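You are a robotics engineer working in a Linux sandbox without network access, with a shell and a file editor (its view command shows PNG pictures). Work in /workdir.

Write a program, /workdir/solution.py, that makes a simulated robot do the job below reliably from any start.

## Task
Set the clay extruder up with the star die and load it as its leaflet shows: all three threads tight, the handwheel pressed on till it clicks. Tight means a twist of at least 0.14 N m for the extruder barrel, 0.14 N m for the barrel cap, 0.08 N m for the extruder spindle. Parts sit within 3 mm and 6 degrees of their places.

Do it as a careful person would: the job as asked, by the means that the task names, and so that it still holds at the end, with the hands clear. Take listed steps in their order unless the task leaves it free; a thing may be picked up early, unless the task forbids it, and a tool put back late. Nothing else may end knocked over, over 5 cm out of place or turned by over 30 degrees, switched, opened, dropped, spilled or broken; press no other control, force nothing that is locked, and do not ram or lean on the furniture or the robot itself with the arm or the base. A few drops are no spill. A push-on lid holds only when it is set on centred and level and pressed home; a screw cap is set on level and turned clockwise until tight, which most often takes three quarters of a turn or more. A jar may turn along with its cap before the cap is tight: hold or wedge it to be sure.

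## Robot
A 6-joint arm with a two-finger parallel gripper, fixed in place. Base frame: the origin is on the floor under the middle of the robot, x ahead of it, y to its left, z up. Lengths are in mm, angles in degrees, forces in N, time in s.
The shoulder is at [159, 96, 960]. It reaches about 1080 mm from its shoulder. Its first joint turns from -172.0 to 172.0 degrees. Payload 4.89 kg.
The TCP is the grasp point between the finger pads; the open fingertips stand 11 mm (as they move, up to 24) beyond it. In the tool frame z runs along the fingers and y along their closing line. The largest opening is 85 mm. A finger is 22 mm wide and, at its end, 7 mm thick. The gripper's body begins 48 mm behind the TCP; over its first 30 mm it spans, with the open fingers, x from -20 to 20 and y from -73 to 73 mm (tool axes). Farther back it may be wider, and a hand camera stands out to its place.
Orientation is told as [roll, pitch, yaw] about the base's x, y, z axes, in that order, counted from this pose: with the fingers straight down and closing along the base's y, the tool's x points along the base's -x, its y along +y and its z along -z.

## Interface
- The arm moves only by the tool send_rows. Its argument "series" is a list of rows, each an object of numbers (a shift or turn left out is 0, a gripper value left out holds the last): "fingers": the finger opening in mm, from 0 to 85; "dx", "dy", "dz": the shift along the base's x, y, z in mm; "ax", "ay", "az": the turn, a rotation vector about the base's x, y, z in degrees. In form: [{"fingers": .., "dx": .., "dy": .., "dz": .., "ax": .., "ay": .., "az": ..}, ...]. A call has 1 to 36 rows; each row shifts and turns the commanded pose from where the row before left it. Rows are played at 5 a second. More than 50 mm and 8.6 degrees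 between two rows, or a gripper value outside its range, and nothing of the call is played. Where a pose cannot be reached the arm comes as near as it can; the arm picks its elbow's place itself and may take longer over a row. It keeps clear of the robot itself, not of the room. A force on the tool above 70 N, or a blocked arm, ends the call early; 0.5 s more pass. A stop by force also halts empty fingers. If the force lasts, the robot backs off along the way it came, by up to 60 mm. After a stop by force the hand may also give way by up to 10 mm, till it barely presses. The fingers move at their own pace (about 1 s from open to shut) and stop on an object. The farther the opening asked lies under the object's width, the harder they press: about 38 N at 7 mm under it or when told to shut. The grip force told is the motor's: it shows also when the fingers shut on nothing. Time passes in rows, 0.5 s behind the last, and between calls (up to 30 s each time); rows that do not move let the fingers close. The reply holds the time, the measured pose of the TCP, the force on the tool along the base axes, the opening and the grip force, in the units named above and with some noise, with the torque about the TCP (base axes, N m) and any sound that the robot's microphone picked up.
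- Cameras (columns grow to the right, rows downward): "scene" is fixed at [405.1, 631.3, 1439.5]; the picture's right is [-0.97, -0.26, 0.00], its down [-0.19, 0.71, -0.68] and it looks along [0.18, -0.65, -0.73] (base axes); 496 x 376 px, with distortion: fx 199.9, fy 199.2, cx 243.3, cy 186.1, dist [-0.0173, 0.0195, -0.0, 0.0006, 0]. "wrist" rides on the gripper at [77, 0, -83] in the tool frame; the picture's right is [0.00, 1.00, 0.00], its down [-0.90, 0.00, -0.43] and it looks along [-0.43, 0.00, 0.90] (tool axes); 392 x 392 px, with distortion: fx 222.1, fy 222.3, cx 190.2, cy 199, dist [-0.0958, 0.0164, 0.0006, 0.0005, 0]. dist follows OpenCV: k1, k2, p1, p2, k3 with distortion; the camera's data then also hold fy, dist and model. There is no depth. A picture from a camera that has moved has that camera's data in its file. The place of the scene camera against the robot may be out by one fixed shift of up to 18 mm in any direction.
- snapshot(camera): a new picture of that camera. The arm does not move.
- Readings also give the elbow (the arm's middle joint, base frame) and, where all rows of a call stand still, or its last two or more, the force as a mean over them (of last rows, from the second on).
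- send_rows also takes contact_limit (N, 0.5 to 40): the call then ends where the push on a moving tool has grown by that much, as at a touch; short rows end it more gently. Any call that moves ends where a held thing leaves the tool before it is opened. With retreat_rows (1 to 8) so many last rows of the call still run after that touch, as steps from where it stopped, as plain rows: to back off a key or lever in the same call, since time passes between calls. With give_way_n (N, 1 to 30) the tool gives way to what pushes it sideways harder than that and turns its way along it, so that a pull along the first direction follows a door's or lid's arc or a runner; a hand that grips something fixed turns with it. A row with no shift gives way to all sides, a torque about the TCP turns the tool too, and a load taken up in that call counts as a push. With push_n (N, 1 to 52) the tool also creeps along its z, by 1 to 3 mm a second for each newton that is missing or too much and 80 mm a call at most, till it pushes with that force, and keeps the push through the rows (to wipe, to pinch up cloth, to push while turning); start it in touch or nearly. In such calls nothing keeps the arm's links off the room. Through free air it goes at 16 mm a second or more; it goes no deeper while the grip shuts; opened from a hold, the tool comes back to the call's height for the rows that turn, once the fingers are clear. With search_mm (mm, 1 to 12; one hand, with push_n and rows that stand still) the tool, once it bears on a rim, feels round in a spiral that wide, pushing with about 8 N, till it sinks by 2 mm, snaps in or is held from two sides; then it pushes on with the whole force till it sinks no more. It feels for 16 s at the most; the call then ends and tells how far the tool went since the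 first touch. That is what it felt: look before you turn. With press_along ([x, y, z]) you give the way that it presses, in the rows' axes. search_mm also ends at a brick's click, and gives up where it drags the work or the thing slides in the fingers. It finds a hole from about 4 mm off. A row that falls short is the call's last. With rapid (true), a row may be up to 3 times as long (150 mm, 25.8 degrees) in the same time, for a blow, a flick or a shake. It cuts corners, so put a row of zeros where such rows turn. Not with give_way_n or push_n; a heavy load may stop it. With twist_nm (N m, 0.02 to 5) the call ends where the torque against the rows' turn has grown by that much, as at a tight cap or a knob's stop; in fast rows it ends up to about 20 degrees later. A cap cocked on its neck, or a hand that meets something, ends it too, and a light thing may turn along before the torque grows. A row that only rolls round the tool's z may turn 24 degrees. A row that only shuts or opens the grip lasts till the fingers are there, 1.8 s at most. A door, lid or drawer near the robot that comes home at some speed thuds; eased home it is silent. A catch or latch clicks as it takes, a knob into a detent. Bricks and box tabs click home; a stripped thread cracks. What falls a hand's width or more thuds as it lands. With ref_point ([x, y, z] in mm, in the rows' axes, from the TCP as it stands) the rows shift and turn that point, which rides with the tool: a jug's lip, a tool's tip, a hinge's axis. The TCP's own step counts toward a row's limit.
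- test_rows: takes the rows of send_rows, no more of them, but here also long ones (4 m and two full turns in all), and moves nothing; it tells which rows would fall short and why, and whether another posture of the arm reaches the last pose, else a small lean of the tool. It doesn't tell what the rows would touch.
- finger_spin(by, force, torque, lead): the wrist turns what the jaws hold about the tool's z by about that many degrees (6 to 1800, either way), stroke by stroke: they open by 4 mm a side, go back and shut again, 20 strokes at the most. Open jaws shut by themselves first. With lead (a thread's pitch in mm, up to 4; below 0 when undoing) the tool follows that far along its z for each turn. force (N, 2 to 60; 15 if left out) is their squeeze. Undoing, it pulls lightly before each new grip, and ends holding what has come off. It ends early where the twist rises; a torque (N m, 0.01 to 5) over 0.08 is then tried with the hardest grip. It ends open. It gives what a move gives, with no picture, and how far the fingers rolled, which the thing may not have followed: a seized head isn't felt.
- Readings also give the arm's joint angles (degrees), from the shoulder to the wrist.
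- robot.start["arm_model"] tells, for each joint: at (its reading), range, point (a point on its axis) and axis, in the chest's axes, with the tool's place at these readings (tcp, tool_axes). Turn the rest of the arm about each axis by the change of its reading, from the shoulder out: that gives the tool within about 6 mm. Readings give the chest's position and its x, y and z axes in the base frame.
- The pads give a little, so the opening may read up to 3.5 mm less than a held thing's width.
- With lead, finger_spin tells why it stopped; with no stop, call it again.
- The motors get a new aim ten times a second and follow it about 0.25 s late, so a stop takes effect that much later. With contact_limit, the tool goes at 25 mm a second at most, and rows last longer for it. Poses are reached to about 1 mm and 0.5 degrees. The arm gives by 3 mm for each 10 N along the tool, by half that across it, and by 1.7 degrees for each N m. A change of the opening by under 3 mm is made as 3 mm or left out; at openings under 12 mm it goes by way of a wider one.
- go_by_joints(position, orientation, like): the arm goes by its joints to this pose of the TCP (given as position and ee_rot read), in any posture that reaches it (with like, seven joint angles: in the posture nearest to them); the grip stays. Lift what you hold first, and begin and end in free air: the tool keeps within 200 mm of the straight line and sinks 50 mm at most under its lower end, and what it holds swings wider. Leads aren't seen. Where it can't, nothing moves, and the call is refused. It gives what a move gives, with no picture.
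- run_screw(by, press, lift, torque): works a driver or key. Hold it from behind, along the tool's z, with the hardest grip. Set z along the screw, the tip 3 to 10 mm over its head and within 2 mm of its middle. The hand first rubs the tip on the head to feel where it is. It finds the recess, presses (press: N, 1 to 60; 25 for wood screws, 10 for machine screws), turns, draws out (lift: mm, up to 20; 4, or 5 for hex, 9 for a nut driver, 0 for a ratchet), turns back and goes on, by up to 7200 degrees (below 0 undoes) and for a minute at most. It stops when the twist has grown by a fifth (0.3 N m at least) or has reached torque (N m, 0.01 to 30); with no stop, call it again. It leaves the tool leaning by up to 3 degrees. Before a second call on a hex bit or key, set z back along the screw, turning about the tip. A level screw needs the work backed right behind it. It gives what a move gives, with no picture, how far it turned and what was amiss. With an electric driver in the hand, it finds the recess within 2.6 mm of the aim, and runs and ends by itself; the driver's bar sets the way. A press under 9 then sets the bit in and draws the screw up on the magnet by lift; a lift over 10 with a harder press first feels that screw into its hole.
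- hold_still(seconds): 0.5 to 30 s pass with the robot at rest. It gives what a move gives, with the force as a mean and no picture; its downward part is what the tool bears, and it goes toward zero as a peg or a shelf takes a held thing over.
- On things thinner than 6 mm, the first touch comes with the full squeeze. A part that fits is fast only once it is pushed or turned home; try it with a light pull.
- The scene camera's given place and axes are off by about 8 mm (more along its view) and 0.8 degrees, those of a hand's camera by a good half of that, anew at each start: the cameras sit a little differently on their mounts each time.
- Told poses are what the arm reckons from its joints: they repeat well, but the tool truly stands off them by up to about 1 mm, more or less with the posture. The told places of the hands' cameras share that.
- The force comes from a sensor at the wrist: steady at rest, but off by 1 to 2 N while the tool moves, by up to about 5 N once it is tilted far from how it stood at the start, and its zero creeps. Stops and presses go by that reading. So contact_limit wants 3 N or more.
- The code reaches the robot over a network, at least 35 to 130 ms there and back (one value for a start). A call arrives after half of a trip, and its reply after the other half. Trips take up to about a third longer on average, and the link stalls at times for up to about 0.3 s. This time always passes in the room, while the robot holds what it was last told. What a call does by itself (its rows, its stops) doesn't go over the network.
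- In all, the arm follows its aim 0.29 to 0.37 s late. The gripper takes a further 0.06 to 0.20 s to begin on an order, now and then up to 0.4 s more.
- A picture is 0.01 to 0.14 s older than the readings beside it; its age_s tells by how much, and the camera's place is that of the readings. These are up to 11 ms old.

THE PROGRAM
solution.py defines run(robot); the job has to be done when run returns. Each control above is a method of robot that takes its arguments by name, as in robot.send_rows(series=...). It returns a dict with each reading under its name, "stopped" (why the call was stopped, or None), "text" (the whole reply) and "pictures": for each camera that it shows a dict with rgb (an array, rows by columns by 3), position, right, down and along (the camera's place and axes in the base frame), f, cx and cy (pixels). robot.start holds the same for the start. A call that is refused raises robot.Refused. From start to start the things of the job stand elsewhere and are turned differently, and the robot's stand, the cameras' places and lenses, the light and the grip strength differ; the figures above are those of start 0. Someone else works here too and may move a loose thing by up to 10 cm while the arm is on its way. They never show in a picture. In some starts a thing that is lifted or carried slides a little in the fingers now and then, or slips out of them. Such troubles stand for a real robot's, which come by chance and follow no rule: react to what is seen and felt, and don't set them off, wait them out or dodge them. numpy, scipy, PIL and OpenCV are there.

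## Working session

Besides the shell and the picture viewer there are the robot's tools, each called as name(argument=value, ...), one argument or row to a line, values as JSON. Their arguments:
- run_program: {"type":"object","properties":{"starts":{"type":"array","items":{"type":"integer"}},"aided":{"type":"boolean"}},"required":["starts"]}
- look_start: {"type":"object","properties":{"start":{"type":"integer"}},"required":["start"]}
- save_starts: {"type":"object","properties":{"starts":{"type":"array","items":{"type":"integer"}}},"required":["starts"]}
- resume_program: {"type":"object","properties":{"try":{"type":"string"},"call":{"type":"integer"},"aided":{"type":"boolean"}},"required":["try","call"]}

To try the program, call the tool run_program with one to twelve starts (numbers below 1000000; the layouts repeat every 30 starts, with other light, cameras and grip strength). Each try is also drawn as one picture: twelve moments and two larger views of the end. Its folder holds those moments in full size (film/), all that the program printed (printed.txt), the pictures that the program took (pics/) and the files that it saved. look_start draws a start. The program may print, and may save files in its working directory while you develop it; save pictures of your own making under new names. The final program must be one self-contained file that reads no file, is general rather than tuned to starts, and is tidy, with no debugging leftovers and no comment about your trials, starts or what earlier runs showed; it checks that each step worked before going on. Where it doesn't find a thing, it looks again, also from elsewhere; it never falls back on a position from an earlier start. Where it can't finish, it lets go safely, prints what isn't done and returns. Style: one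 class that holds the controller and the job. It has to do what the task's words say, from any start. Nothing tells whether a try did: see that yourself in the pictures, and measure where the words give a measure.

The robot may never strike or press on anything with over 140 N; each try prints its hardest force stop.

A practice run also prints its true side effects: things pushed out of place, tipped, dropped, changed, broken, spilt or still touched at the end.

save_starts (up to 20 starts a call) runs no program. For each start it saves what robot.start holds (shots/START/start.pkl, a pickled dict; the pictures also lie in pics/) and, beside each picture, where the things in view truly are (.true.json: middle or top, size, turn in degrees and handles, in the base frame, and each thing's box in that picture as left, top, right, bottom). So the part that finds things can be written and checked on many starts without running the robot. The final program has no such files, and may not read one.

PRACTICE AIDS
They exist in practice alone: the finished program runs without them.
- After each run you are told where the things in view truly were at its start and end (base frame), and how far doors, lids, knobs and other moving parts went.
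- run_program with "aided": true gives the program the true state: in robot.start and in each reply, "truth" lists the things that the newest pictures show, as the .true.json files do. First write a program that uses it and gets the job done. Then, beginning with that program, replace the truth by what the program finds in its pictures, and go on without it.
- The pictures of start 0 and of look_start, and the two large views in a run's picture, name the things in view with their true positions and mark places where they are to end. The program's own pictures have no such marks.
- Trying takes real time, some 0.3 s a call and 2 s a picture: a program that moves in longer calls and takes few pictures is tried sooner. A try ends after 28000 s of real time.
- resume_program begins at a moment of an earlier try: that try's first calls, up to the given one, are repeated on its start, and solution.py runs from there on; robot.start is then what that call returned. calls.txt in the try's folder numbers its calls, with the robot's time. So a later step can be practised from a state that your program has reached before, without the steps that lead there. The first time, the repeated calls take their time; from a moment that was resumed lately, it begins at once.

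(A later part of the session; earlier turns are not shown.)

```bash
cd /workdir; wc -l src/*.py; cat build.sh; cat src/00_head.py
```

```text
  304 src/00_head.py
  266 src/01_vision.py
  211 src/10_motion.py
  188 src/20_looking.py
  205 src/30_handling.py
  203 src/40_job.py
   10 src/dev_base.py
   30 src/dev_collect.py
  103 src/dev_exp.py
   46 src/dev_flip.py
  106 src/dev_log.py
   13 src/exp.py
 1685 total
#!/bin/bash
cd /workdir/src; cat [0-9]*.py "$@" > ../solution.py
"""Assemble and load the clay extruder as its leaflet shows.

Lengths are in mm, angles in degrees.  Poses are 4 x 4 matrices in the base
frame.  A part's own frame has its origin in the middle of its foot and z along
its axis.  The bench frame has its origin on the table under the stand's seat,
x towards the spindle block and y towards the leaflet.
"""
import itertools
import re

import cv2
import numpy as np
from scipy.optimize import least_squares
from scipy.spatial.transform import Rotation

UP = np.array([0.0, 0.0, 1.0])
TABLE_Z = 740.0
HAND_DOWN = np.diag([-1.0, 1.0, -1.0])

# The arm: foot of the first axis, link lengths and sideways offsets.
ARM_FOOT = np.array([60.0, 0.0, 960.0])
UPPER_ARM, FOREARM, WRIST_SIDE, WRIST_LINK, HAND_LENGTH, ARM_SIDE = 425.0, 392.0, 127.0, 100.0, 242.0, 7.0
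JOINT_RANGE = np.array([[-160, 160], [-85, 105], [12, 158], [-55, 260], [25, 155], [-165, 165]])

# The bench, in the bench frame.  Boxes are (x0, x1, y0, y1, z0, z1).
STAND_TOP, SEAT_TOP, BLOCK_TOP = 50.0, 55.0, 37.0
SIDE_WALL, BACK_WALL = 296.0, 470.0
TABLE = (-360, SIDE_WALL, -200, BACK_WALL, -30, 0)
LEAFLET_LEFT, LEAFLET_FOOT, LEAFLET_TOP, LEAFLET_LEAN = -205.0, 241.0, 265.0, 28.0
STAND = [(-53, 53, -30, 30, 40, STAND_TOP), (-53, -43, -30, 30, 0, 40), (43, 53, -30, 30, 0, 40),
         (-77, -53, -11, 11, 0, 8), (53, 77, -11, 11, 0, 8)]
BLOCK, HOLE_DEPTH = (120, 180, -20, 40, 0, BLOCK_TOP), 34.0
TRAY, TUBS, LIDS = (-425, -235, -8, 238, 0, 25), (-555, -297, -82, -38, 0, 30), (-600, -257, -157, -113, 0, 12)
STACK = [(23, 50, 80), (15.5, 80, 130), (21, 130, 156), (13, 156, 196), (27.5, 196, 215)]
SURVEY = [(-110, -110, 0), (160, -110, 0), (150, 120, 0), (-110, 120, 0)]

# Each part is a stack of coaxial cylinders (radius, from, to), listed from its foot up.
DIE, LOG, NUT = [(14.0, 0, 10), (8.5, 10, 13)], [(10.6, 0, 16)], (23.0, 0, 24)
SHAPES = {
    'die': DIE, 'ribbon die': DIE, 'hair die': DIE,
    'seal': [(14.0, 0, 9)],
    'barrel': [NUT, (15.5, 24, 90)],
    'pink log': LOG, 'yellow log': LOG, 'teal log': LOG,
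    'piston': [(11.0, 0, 14)],
    'cap': [(20.7, 0, 15), (9.0, 15, 20)],
    'spindle': [(3.8, 0, 40), (13.0, 40, 53), (3.3, 53, 63)],
    'handwheel': [(12.0, 0, 9), (24.5, 9, 21)],
}
# The tilts from upright at which a part rests: first as it is laid out, then as it may after a fall.
RESTS = dict.fromkeys(SHAPES, (0, 90)) | {
    'die': (0, 90, 180), 'barrel': (95.5, 0, 180), 'cap': (0, 180), 'spindle': (90, 77), 'handwheel': (0, 90, 180)}

# Where parts are gripped: width, height on the axis and lowest height of the fingertips.  The first grip fits a part.
LOG_GRIP = [(21.2, 13, 9)]
GRIPS = {'die': [(28, 7, 3), (28, 3, 3)], 'seal': [(28, 6, 2.5)], 'piston': [(22, 11, 7.5)],
         'pink log': LOG_GRIP, 'yellow log': LOG_GRIP, 'teal log': LOG_GRIP,
         'cap': [(41, 10, 4), (41, 6, 4)], 'handwheel': [(48, 15, 10), (48, 12, 10)],
         'barrel': [(31, 75, 58), (31, 86, 70), (31, 60, 43), (31, 46, 29), (46, 12, 3), (46, 3, 3)],
         'spindle': [(26, 46.5, 40), (7.6, 20, 3), (7.6, 6, 3)]}

# The leaflet's order.  Heights over the table: the rim that a part's foot has to pass, the foot when the hand
# has set the part in, and the face that the fingertips can touch once it is fitted.
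STEPS = {'die': (55, 53, 65.7), 'seal': (66, 63, 72), 'barrel': (72, 55, 140),
         'pink log': (140, 132.5, 140), 'yellow log': (140, 132.5, 140), 'teal log': (140, 132.5, 140),
         'piston': (140, 134, 140), 'cap': (140, 135, 150), 'spindle': (150, 142, 188),
         'handwheel': (197.5, 189.5, 209)}
FILLING = {'pink log': 87, 'yellow log': 103, 'teal log': 119, 'piston': 134}  # their tops in the barrel
DRAG = 18.0  # how far a tilted part is drawn over the table to swivel it onto its foot
SLACK = 1.1  # how far the face of a fitted part may be off
THREADS = {'barrel': (1.5, 0.3), 'cap': (1.5, 0.3), 'spindle': (1.2, 0.18)}  # pitch, and twist to give in N m


def unit(v):
    return v / np.linalg.norm(v, axis=-1, keepdims=True)


def turn(vector):
    """Rotation matrix of a rotation vector in degrees."""
    return Rotation.from_rotvec(np.array(vector, float), degrees=True).as_matrix()


def turn_of(matrix):
    return Rotation.from_matrix(matrix).as_rotvec(degrees=True)


def make_pose(position=(0, 0, 0), rotation=np.eye(3)):
    pose = np.eye(4)
    pose[:3, :3], pose[:3, 3] = rotation, position
    return pose


def shifted(pose, shift):
    pose = pose.copy()
    pose[..., :3, 3] += shift
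    return pose


def apply(pose, points):
    """Points of a pose's own frame in the frame around it."""
    return np.asarray(points, float) @ np.swapaxes(pose[..., :3, :3], -1, -2) + (
        pose[:3, 3] if pose.ndim == 2 else pose[:, None, :3, 3])


def invert(pose):
    return np.linalg.inv(pose)


def hand_rotation(yaw, tilt=0.0, bank=0.0):
    """A positive tilt lowers the camera and points the fingers away from it; a bank raises one finger."""
    return turn([0, 0, yaw]) @ turn([bank, 0, 0]) @ turn([0, -tilt, 0]) @ HAND_DOWN


def line(start, goal, step, step_turn=6.0):
    """Poses on the straight way after start, up to goal."""
    shift, swing = goal[:3, 3] - start[:3, 3], turn_of(goal[:3, :3] @ start[:3, :3].T)
    count = int(np.ceil(max(np.linalg.norm(shift) / step, np.linalg.norm(swing) / step_turn, 1e-6)))
    return np.array([make_pose(start[:3, 3] + shift * s, turn(swing * s) @ start[:3, :3])
                     for s in np.arange(1, count + 1) / count])


def ring(radius, height, count=24):
    angle = np.arange(count) * 2 * np.pi / count
    return np.stack([radius * np.cos(angle), radius * np.sin(angle), np.full(count, float(height))], 1)


def box(x0, x1, y0, y1, z0, z1):
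    """Points on a box, so that a part of it can be drawn where the rest is out of view."""
    return np.array(list(itertools.product(np.linspace(x0, x1, 5), np.linspace(y0, y1, 5), (z0, z1))))


def cylinder(radius, start, end):
    return np.vstack([ring(radius, start), ring(radius, end)])


def skin(name):
    """Points all over a part, in its own frame."""
    return np.vstack([ring(radius, height, 12) for radius, start, end in SHAPES[name]
                      for height in np.linspace(start, end, 2 + int(end - start) // 15)])


def beyond(*excesses):
    """Distance from a solid, negative inside, from how far points lie outside it in each direction."""
    return np.sqrt(sum(np.maximum(each, 0) ** 2 for each in excesses)) + np.minimum(np.maximum.reduce(excesses), 0)


def shape_distance(shape, pose, points):
    local = apply(invert(pose), points)
    off_axis, along = np.hypot(local[..., 0], local[..., 1]), local[..., 2]
    return np.min([beyond(off_axis - radius, np.maximum(start - along, along - end)) for radius, start, end in shape], 0)


def centre(name, pose):
    return apply(pose, skin(name).mean(0))


def overlaps(name, pose, parts):
    """Whether a part would reach deep into any of some others, given by name."""
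    def enters(first, place, second, other):
        core = (apply(place, skin(first)) + centre(first, place)) / 2
        return shape_distance(SHAPES[second], other, core).min() < 0

    return any(enters(name, pose, *each) or enters(*each, name, pose) for each in parts.items())


def level_of(name, pose):
    """The height over the table of what a part lies on."""
    lowest = apply(pose, skin(name))[:, 2].min() - TABLE_Z
    return min((0, BLOCK_TOP, STAND_TOP), key=lambda level: abs(level - lowest))


def resting(name, tilt, level=0):
    """The pose of a part that rests at a tilt, at a height over the table."""
    rotation = turn([0, tilt, 0])
    return make_pose(UP * (TABLE_Z + level - (skin(name) @ rotation[2]).min()), rotation)


def lies(pose):
    return abs(pose[2, 2]) < 0.7


def heading_of(direction):
    return np.degrees(np.arctan2(direction[1], direction[0]))


def spun(pose, angle, about):
    """A pose turned about the plumb line through a point."""
    return make_pose(about, turn(UP * angle)) @ shifted(pose, -np.asarray(about))


def tip_reach(opening):
    """How far the fingertips stand beyond the TCP."""
    return np.sqrt(57.0 ** 2 - (opening / 2 - 5.5) ** 2) - 32.4


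def hand_spheres(opening):
    """The hand as spheres (x, y, z, radius) in the tool frame."""
    half, tip = opening / 2, tip_reach(opening)
    outline = [(0, 0), (4, 0), (7.5, 0), (13, 7), (0, 8), (13.5, 14), (0, 16), (14, 22), (0, 25), (14, 32)]
    side = [(x, half + y, tip - z, 0) for x in (-11, -5.5, 0, 5.5, 11) for y, z in outline]
    knuckle = np.array([half + 24, tip - 52])
    crank = np.array([np.interp(opening, [0, 28, 85], [50, 57, 63]), np.interp(opening, [0, 28, 85], [-62, -70, -88])])
    side += [(x, *(knuckle + (crank - knuckle) * s), 10) for x in (-5, 5) for s in (0, 0.33, 0.67, 1)]
    side += [(x, half + 9, tip - 45, 9) for x in (-11, 11)] + [(x, 25, -70, 14) for x in (-7, 7)]
    body = [(0, 0, -63, 16), (80, 0, -99, 22), (55, 0, -117, 9), (-42, 0, -94, 18), (-42, 0, -112, 18)]
    body += [(0, 0, z, 42) for z in (-112, -140, -170, -205)]
    return np.array(side + [(x, -y, z, r) for x, y, z, r in side] + body, float)


def grasp_pose(point, rotation, width, floor, depth, aside=6):
    """The tool pose that has a point between the pads at a depth, or as deep as fingertips over a floor get.

    A slanted hand has the point up to aside off the pads' middle, towards their lower edge.
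    """
    across, between, along = np.abs(rotation[2])
    aside = -np.sign(rotation[2, 0]) * min(aside, 16 * across)
    depth = min(depth, (point[2] - floor - (11 - abs(aside)) * across - (width / 2 + 9) * between) / along)
    return make_pose(point - rotation @ [aside, 0, tip_reach(width) - depth], rotation)


def slanted_grasps(name, pose):
    """The two tool poses that take a lying part by its top end, so that it can be stood up."""
    width, height, _ = GRIPS[name][0]
    return [grasp_pose(apply(pose, UP * height), hand_rotation(heading_of(pose[:3, 2]) + yaw, tilt), width, TABLE_Z + 2.5, 10)
            for yaw, tilt in ((0, -45), (180, 45))]


def lean_of(pose):
    """The tilt of the hand that sets a part upright, from the part's pose in the tool frame."""
    return np.degrees(np.arctan2(-pose[..., 0, 2], -pose[..., 2, 2]))


def solve_arm(poses):
    """Joint angles for tool poses, whether they can be had, and the arm's links as spheres."""
    x, z = poses[:, :3, 0], poses[:, :3, 2]
    wrist = poses[:, :3, 3] - HAND_LENGTH * z - ARM_FOOT
    offset = (WRIST_SIDE + ARM_SIDE) / np.hypot(wrist[:, 0], wrist[:, 1])
    pan = np.arctan2(wrist[:, 1], wrist[:, 0]) - np.arcsin(np.minimum(offset, 1))
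    out = np.stack([np.cos(pan), np.sin(pan), 0 * pan], 1)
    side = np.cross(UP, out)
    lean = np.arctan2(-z[:, 2], (z * out).sum(1))
    link = out * np.sin(lean)[:, None] + UP * np.cos(lean)[:, None]
    bend = wrist - WRIST_LINK * link
    end = bend - WRIST_SIDE * side
    r, h = (end * out).sum(1), end[:, 2]
    elbow = np.arccos(np.clip((r * r + h * h - UPPER_ARM ** 2 - FOREARM ** 2) / (2 * UPPER_ARM * FOREARM), -1, 1))
    lift = np.arctan2(r, h) - np.arctan2(FOREARM * np.sin(elbow), UPPER_ARM + FOREARM * np.cos(elbow))
    joints = np.degrees(np.stack([
        pan, lift, elbow, lift + elbow + np.pi / 2 - lean, np.arccos(np.clip((z * side).sum(1), -1, 1)),
        np.arctan2((np.cross(x, link) * z).sum(1), -(link * x).sum(1))], 1))
    reachable = ((joints >= JOINT_RANGE[:, 0]) & (joints <= JOINT_RANGE[:, 1])).all(1) & (offset < 0.8)
    top = UPPER_ARM * (out * np.sin(lift)[:, None] + UP * np.cos(lift)[:, None]) + ARM_SIDE * side
    centres = [wrist, wrist - 25 * z, (wrist + bend) / 2, bend, bend - 25 * link, (bend + end) / 2, end, end - 25 * side]
    centres += [end + (top - end) * s for s in (0.2, 0.4, 0.6, 0.8, 1)]
    return joints, reachable, np.stack(centres, 1) + ARM_FOOT


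def tool_pose(joints):
    pan, lift, elbow, pitch, swing, roll = np.radians(joints)
    out = np.array([np.cos(pan), np.sin(pan), 0])
    side, lean = np.cross(UP, out), lift + elbow + np.pi / 2 - pitch
    upper, fore, link, normal = (out * np.sin(a) + UP * np.cos(a) for a in (lift, lift + elbow, lean, lean + np.pi / 2))
    z = normal * np.sin(swing) + side * np.cos(swing)
    x = turn(z * np.degrees(roll)) @ -link
    position = (ARM_FOOT + UPPER_ARM * upper + FOREARM * fore + (WRIST_SIDE + ARM_SIDE) * side
                + WRIST_LINK * link + HAND_LENGTH * z)
    return make_pose(position, np.stack([x, np.cross(z, x), z], 1))


def project(view, points):
    """Pixels of points; those out of the lens's field come back far off the picture."""
    local = (np.asarray(points, float) - view['pose'][:3, 3]) @ view['pose'][:3, :3]
    x, y = np.moveaxis(local[..., :2] / np.maximum(local[..., 2:], 1e-3), -1, 0)
    k1, k2, p1, p2, k3 = view['dist']
    r2 = np.minimum(x * x + y * y, 3.0)
    scale = 1 + r2 * (k1 + r2 * (k2 + r2 * k3))
    bent = np.stack([x * scale + 2 * p1 * x * y + p2 * (r2 + 2 * x * x),
                     y * scale + 2 * p2 * x * y + p1 * (r2 + 2 * y * y)], -1)
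    return np.where((r2 < 3.0)[..., None], bent * np.diag(view['K'])[:2] + view['K'][:2, 2], -1e4)


def on_plane(view, pixels, z):
    """Where the rays through pixels meet the level z."""
    flat = cv2.undistortPoints(np.array(pixels, float).reshape(-1, 1, 2), view['K'], view['dist']).reshape(-1, 2)
    rays = np.c_[flat, np.ones(len(flat))] @ view['pose'][:3, :3].T
    eye = view['pose'][:3, 3]
    return eye + rays * (z - eye[2]) / np.minimum(rays[:, 2:], -1e-3)


def sample(image, pixels):
    """Nearest values of a map at pixels, zero outside it."""
    column, row = np.moveaxis(np.round(pixels).astype(int), -1, 0)
    inside = (column >= 0) & (row >= 0) & (column < image.shape[1]) & (row < image.shape[0])
    return image[row * inside, column * inside] * inside


def grid(xs, ys, z):
    return np.array([(x, y, z) for x in xs for y in ys], float)


def camera_pose(picture):
    axes = np.stack([picture['right'], picture['down'], picture['along']], 1)
    return make_pose(picture['position'], Rotation.from_matrix(axes).as_matrix())
```

```bash
cd /workdir; cat src/01_vision.py
```

```text
def mark(colour, cylinders, holes=()):
    return colour, [cylinder(*each) for each in cylinders], [cylinder(*each) for each in holes]


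# Colours as logarithms of red and of blue over green, counted from those of the table.
COLOURS = {'red': (1.0, -0.05), 'pink': (0.57, 0.25), 'teal': (-0.85, 0.0), 'blue': (-0.28, 0.33),
           'wood': (0.41, -0.37), 'brass': (0.28, -0.72), 'yellow': (0.3, -1.5)}
GREY, TABLE_COLOUR, UNSEEN = 0.085, np.array([0.0, -0.11]), 0.3

# What a thing looks like: marks, each a colour with the convex solids that show it and those cut out of them.
MARKS = {
    'die': [mark('brass', DIE)],
    'ribbon die': [mark('grey', DIE)],
    'hair die': [mark('black', DIE)],
    'seal': [mark('red', SHAPES['seal'], [(8.5, 4.5, 4.5)])],
    'barrel': [mark('grey', [NUT]), mark('grey', SHAPES['barrel'][1:]), mark('edge', SHAPES['barrel'])],
    'pink log': [mark('pink', LOG)],
    'yellow log': [mark('yellow', LOG)],
    'teal log': [mark('teal', LOG)],
    'piston': [mark('grey', SHAPES['piston']), mark('white', [(11.0, 9, 14)])],
    'cap': [mark('brass', SHAPES['cap'][1:], [(3.5, 20, 20)]), mark('black', SHAPES['cap'][:1], SHAPES['cap'][1:])],
    'spindle': [mark('brass', SHAPES['spindle'][1:2]), mark('grey', SHAPES['spindle'][::2], SHAPES['spindle'][1:2])],
    'handwheel': [mark('red', SHAPES['handwheel'])],
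    'tipped cap': [mark('black', SHAPES['cap'][:1])],
    'tipped piston': [mark('grey', SHAPES['piston'])],
    'seat': [mark('not blue', [(17.8, 0, 0)])],
    'hole': [mark('shade', [(4.5, 0, 0)])],
    'block': [('wood', [box(-30, 30, -30, 30, -BLOCK_TOP, 0)], [])],
    'knob': [mark('brass', SHAPES['spindle'][1:2], SHAPES['spindle'][2:])],
    'bench': [('blue', [box(*each) for each in STAND], [ring(17.8, SEAT_TOP)]), ('wood', [box(*BLOCK)], [])],
}
# Where two things fit the same spot, the one with more to show is believed.
HEAD_START = {'spindle': 0.5, 'cap': 0.5, 'barrel': 0.5, 'handwheel': 0.3,
              'piston': 0.2, 'hair die': 0.2, 'tipped cap': 0.2, 'seal': 0.1}
FAINT, CLEAR, SURE = 0.3, 0.44, 0.6  # scores of matches


def ramp(values, start, end):
    return np.clip((values - start) / (end - start), 0, 1)


def guise(name, pose):
    """The key of a thing's marks: some show others when they are not upright."""
    return f'tipped {name}' if pose[2, 2] < 0.7 and f'tipped {name}' in MARKS else name


def merit(score, name, pose):
    return score + HEAD_START.get(guise(name, pose), 0) * ramp(score, FAINT, CLEAR)


def read_picture(picture, pose):
    """A picture with its lens, its camera's pose and its logarithmic colours."""
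    log = cv2.GaussianBlur(np.log(np.asarray(picture['rgb'], np.float32) + 3), (0, 0), 0.7)
    return {'pose': pose, 'dist': np.array(picture.get('dist', np.zeros(5)), float),
            'K': np.array([[picture['f'], 0, picture['cx']],
                           [0, picture.get('fy', picture['f']), picture['cy']], [0, 0, 1]], float),
            'tint': log[..., ::2] - log[..., 1:2], 'light': log.mean(2), 'hidden': np.zeros(log.shape[:2], bool)}


def edges(image):
    """Squared slopes of an image as complex numbers, so that dark to light counts like light to dark."""
    smooth = cv2.GaussianBlur(image, (0, 0), 1.0)
    return (cv2.Scharr(smooth, -1, 1, 0) + 1j * cv2.Scharr(smooth, -1, 0, 1)) ** 2


def layers(values):
    return np.dstack([values.real, values.imag]).astype(np.float32)


def surround(values):
    return cv2.GaussianBlur(values, (0, 0), 14) + 0.3 * cv2.GaussianBlur(values, (0, 0), 40)


def coloured(view, table_colour):
    """The view with a map for each colour: how much of it each pixel shows, from 0 to 1."""
    tint, maps = (view['tint'] - table_colour).astype(np.float32), {}
    red, blue = tint[..., 0], tint[..., 1]
    for name, (r, b) in COLOURS.items():
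        size = np.hypot(r, b)
        along, across = (red * r + blue * b) / size, np.abs(red * b - blue * r) / size
        maps[name] = ramp(along / size, 0.1, 0.75) * ramp(across / (0.06 + 0.14 * np.abs(along)), 1.5, 0.9)
    maps['yellow'] *= ramp(-blue, 0.8, 1.15)
    maps['brass'] *= ramp(-blue, 1.3, 1.0)
    maps['not blue'] = 1 - maps['blue']
    maps['table'] = ramp(np.linalg.norm(cv2.GaussianBlur(tint, (0, 0), 1.2), axis=2), 0.06, 0.025)
    weight = maps['table'] * (view['light'] > np.median(view['light']) - 0.7) + 1e-4
    light = view['light'] - surround(view['light'] * weight) / surround(weight)
    plain = ramp(np.hypot(red - GREY, blue), 0.35, 0.2)
    greyness = np.maximum(np.clip(red / GREY, -0.4, 1.2), ramp(light, 0.2, 0.55) * 1.4 - 0.4)
    maps['grey'] = greyness * ramp(np.hypot(red - GREY, blue), 0.2, 0.13)
    slits = grow(cv2.morphologyEx(light, cv2.MORPH_BLACKHAT, np.ones((7, 7), np.uint8)), 3)
    maps['white'] = plain * ramp(light, 0.15, 0.35) * ramp(slits, 0.2, 0.1)
    maps['black'] = plain * ramp(light + 0.2 * maps['table'], -0.1, -0.4)
    maps['shade'] = ramp(view['light'] - cv2.GaussianBlur(view['light'], (0, 0), 14), -0.1, -0.6)
    slopes = edges(view['light']) + edges(red) + edges(blue)
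    strength = np.abs(slopes) + 1e-9
    maps['edge'] = layers(1.7 * slopes / strength * ramp(np.sqrt(strength / np.median(strength)), 1.5, 4))
    return hide(dict(view, maps=maps), view['hidden'])


def hide(view, mask):
    maps = {name: values.astype(np.float32) for name, values in view['maps'].items()}
    for name, values in maps.items():
        values[mask] = UNSEEN * (name != 'edge')
    return dict(view, hidden=view['hidden'] | mask, maps=maps)


def draw(outlines, corner, size, fine=4):
    """How much of each pixel of a window the convex hulls of some sets of pixels cover."""
    canvas = np.zeros(np.multiply(size[::-1], fine), np.uint8)
    for pixels in outlines:
        pixels = (pixels[pixels[:, 0] > -1e3] - corner + 0.5) * fine - 0.5
        if len(pixels) > 2:
            cv2.fillConvexPoly(canvas, cv2.convexHull(np.round(pixels * 8).astype(np.int32)), 255, shift=3)
    return cv2.resize(canvas, tuple(size), interpolation=cv2.INTER_AREA).astype(np.float32) / 255


def grow(mask, pixels):
    return cv2.dilate(mask, cv2.getStructuringElement(cv2.MORPH_ELLIPSE, (2 * pixels + 1,) * 2))


def covered(view, pose, solids, margin):
    """Mask of what convex solids, given by their points in the frame of a pose, cover in a picture."""
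    outlines = [project(view, apply(pose, solid)) for solid in solids]
    return grow(draw(outlines, 0, view['light'].shape[::-1], 1), margin) > 0


def shown(view, name, pose):
    """The share of a part that lies in the open part of a picture."""
    return sample(~view['hidden'], project(view, apply(pose, skin(name)))).mean()


def hand_solids(opening):
    """What the hand's camera sees of the hand, as convex solids in the tool frame."""
    half, tip = opening / 2, tip_reach(opening)
    pad, back = box(-11, 11, half, half + 7.5, tip - 38, tip), box(-8, 8, half + 4, half + 14.5, tip - 38, tip - 6)
    link = np.vstack([box(-19, 19, half + 0.5, half + 17, tip - 48, tip - 43), box(-19, 19, 6, 20, -66, -66)])
    knuckle, pivot = box(-14, 14, half + 10, half + 34, tip - 45, tip - 45), box(-14, 14, 30, 75, -70, -70)
    crank = np.vstack(np.linspace(knuckle, pivot, 6))
    return [box(-19, 19, -60, 60, -70, -54)] + [
        solid * [1, side, 1] for solid in (pad, back, link, crank) for side in (-1, 1)]


def middle(name, pose):
    """The middle of a thing's first mark."""
    return apply(pose, np.vstack(MARKS[guise(name, pose)][0][1]).mean(0))


def match(view, name, pose, reach):
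    """Slide a thing level, by up to reach pixels, to where its marks fit a picture best.

    A mark scores by how much more of its colour lies inside it than just around it.  Returns (score, pose).
    """
    marks = [(colour, *[[project(view, apply(pose, solid)) for solid in solids] for solids in groups])
             for colour, *groups in MARKS[guise(name, pose)]]
    pixels = np.vstack([outline for _, outlines, _ in marks for outline in outlines])
    if pixels.min() < -300 or pixels.max() > 800:
        return 0.0, pose
    band = int(np.clip(np.ptp(pixels, axis=0).min() / 6, 3, 7))
    corner = np.floor(pixels.min(0)).astype(int) - 2 * band
    size = np.ceil(pixels.max(0)).astype(int) + 2 * band + 1 - corner
    offset = np.c_[np.eye(2), reach - corner]
    masks = [(colour, draw(solids, corner, size) * (1 - draw(holes, corner, size))) for colour, solids, holes in marks]
    scores = 1
    for colour, inside in masks:
        if colour == 'edge':
            outline = edges(inside)
            kernel, beyond = layers(outline / (np.abs(outline).sum() + 1e-3)), 0
        else:
            around = np.maximum(grow(inside, band) - sum(mask for other, mask in masks if other == colour), 0)
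            kernel, beyond = inside / (inside.sum() + 1e-3) - around / (around.sum() + 1e-3), UNSEEN
        window = cv2.warpAffine(view['maps'][colour], offset, tuple(size + 2 * reach), borderValue=beyond)
        kernel = cv2.GaussianBlur(kernel, (0, 0), band / 4)
        scores = scores * np.maximum(cv2.matchTemplate(window, kernel, cv2.TM_CCORR), 0.02) ** (1 / len(marks))
    row, column = np.unravel_index(scores[1:-1, 1:-1].argmax(), (2 * reach - 1,) * 2)
    peak = scores[row:row + 3, column:column + 3]
    shift = np.array([column + summit(*peak[1]), row + summit(*peak[:, 1])]) + 1 - reach
    spot = middle(name, pose)
    start, end = on_plane(view, project(view, spot) + [0 * shift, shift], spot[2])
    return float(peak[1, 1]), shifted(pose, end - start)


def summit(before, at, after):
    """Where a parabola through three evenly spaced values has its top, from -1 to 1."""
    return float(np.clip((after - before) / max(2 * (2 * at - before - after), 1e-6), -1, 1))


def refine(view, name, pose, reach=4, turning=False):
    """Match a thing closely, turning it too if asked.  Returns (score, pose)."""
    score, pose = match(view, name, pose, reach)
    for step in (10, 6, 4, 3) if turning else ():
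        pivot = middle(name, pose)
        scores = [match(view, name, spun(pose, side * step, pivot), 4)[0] for side in (-1, 1)]
        score, pose = match(view, name, spun(pose, step * summit(scores[0], score, scores[1]), pivot), 4)
    for _ in range(2):
        score, pose = match(view, name, pose, 3)
    return score, pose


def candidates(view, name, rest, count=4):
    """Matches (score, pose) for a part that lies somewhere at the tilt and height of a pose."""
    turning, pivot = lies(rest), middle(name, rest)
    near = view['pose'][2, 3] - pivot[2] < 190
    blobs = cv2.GaussianBlur(view['maps'][MARKS[guise(name, rest)][0][0]] * ~view['hidden'], (0, 0), 7 if near else 3)
    blobs += 0.2 * cv2.GaussianBlur(blobs, (0, 0), 12)
    rows, columns = np.nonzero((blobs >= grow(blobs, 16 if near else 9)) & (blobs > 0.15))
    order = np.argsort(-blobs[rows, columns])[:2 * count]
    found = []
    for spot in on_plane(view, np.c_[columns, rows][order], pivot[2]) if len(order) else ():
        pose = shifted(rest, spot - pivot)
        reach = int(np.clip(260 * max(SHAPES[name][0][0], 14) / np.linalg.norm(spot - view['pose'][:3, 3]), 4, 36))
        trials = [match(view, name, spun(pose, yaw, spot), reach) for yaw in range(0, 360 if turning else 1, 12)]
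        found.append(max(trials, key=lambda each: each[0]))
    found.sort(key=lambda each: -each[0])
    return [refine(view, name, pose, turning=turning) for score, pose in found[:count] if score > 0.25]


def agreement(views, name, pose):
    """Match a part in several pictures; the score drops where they disagree on its place.  Returns (score, pose)."""
    scores, poses = zip(*(match(view, name, pose, 6) for view in views))
    places, weights = np.array(poses)[:, :3, 3], np.square(scores) + 1e-6
    place = np.average(places, 0, weights)
    spread = np.average(np.linalg.norm(places - place, axis=1), 0, weights)
    return np.mean(scores) * (1 - 0.12 * spread), make_pose(place, pose[:3, :3])


def with_balls(view, pose):
    """The handwheel's pose, turned so that its x points at one of the six balls on its rim."""
    rim = sample(view['maps']['red'], project(view, apply(pose, ring(26, 15, 120))))
    return pose @ make_pose(rotation=turn(-UP * np.angle(np.fft.rfft(rim)[6], deg=True) / 6))


def guess_bench(view):
    """Rough match (score, pose) of stand, spindle block and tray in a picture, whatever its colour cast."""
    red, blue = np.moveaxis(view['tint'] - TABLE_COLOUR, -1, 0)
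    paint = (blue > 0.24) & (red < -0.2)
    wood = (red > 0.22) & (red < 0.8) & (blue < -0.11) & (blue > -0.84)
    rows, columns = np.nonzero(paint)
    if not len(rows):
        return 0.0, None
    spots = on_plane(view, np.c_[columns, rows], TABLE_Z + STAND_TOP)[:, :2]
    spots = np.unique(np.round(spots[np.abs(np.linalg.norm(spots, axis=1) - 700) < 400] / 8), axis=0) * 8
    marks = [(grid(np.linspace(-47, 47, 6), np.linspace(-24, 24, 4), STAND_TOP), paint, 1.0),
             (grid((128, 150, 172), (-12, 10, 32), BLOCK_TOP), wood, 0.6),
             (grid(np.linspace(-410, -250, 4), np.linspace(10, 220, 4), 5), wood, 0.5)]
    best, poses = (0.0, None), np.array([make_pose([*spot, TABLE_Z]) for spot in spots])
    for yaw in range(0, 360 if len(spots) else 0, 4):
        poses[:, :3, :3] = turn(UP * yaw)
        score = sum(weight * sample(mask, project(view, apply(poses, points))).mean(1) for points, mask, weight in marks)
        if score.max() > best[0]:
            best = score.max(), poses[score.argmax()].copy()
    return best


def fit_leaflet(views, bench):
    """A frame on the leaflet's foot, where the bare table ends, with x along it."""
    feet = np.array([bench @ make_pose([0, y, 0], turn(UP * yaw))
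                     for y in np.arange(130, 320, 3.0) for yaw in np.arange(-21, 22, 1.5)])
    scores = np.zeros(len(feet))
    for view in views:
        front, back = (project(view, apply(feet, grid(np.linspace(-140, 200, 18), [y], 0))) for y in (-6, 6))
        seen = sample(~view['hidden'], front) & sample(~view['hidden'], back)
        scores += (seen * (sample(view['maps']['table'], front) - sample(view['maps']['table'], back))).sum(1)
    return feet[scores.argmax()] if scores.max() > 5 else None
```

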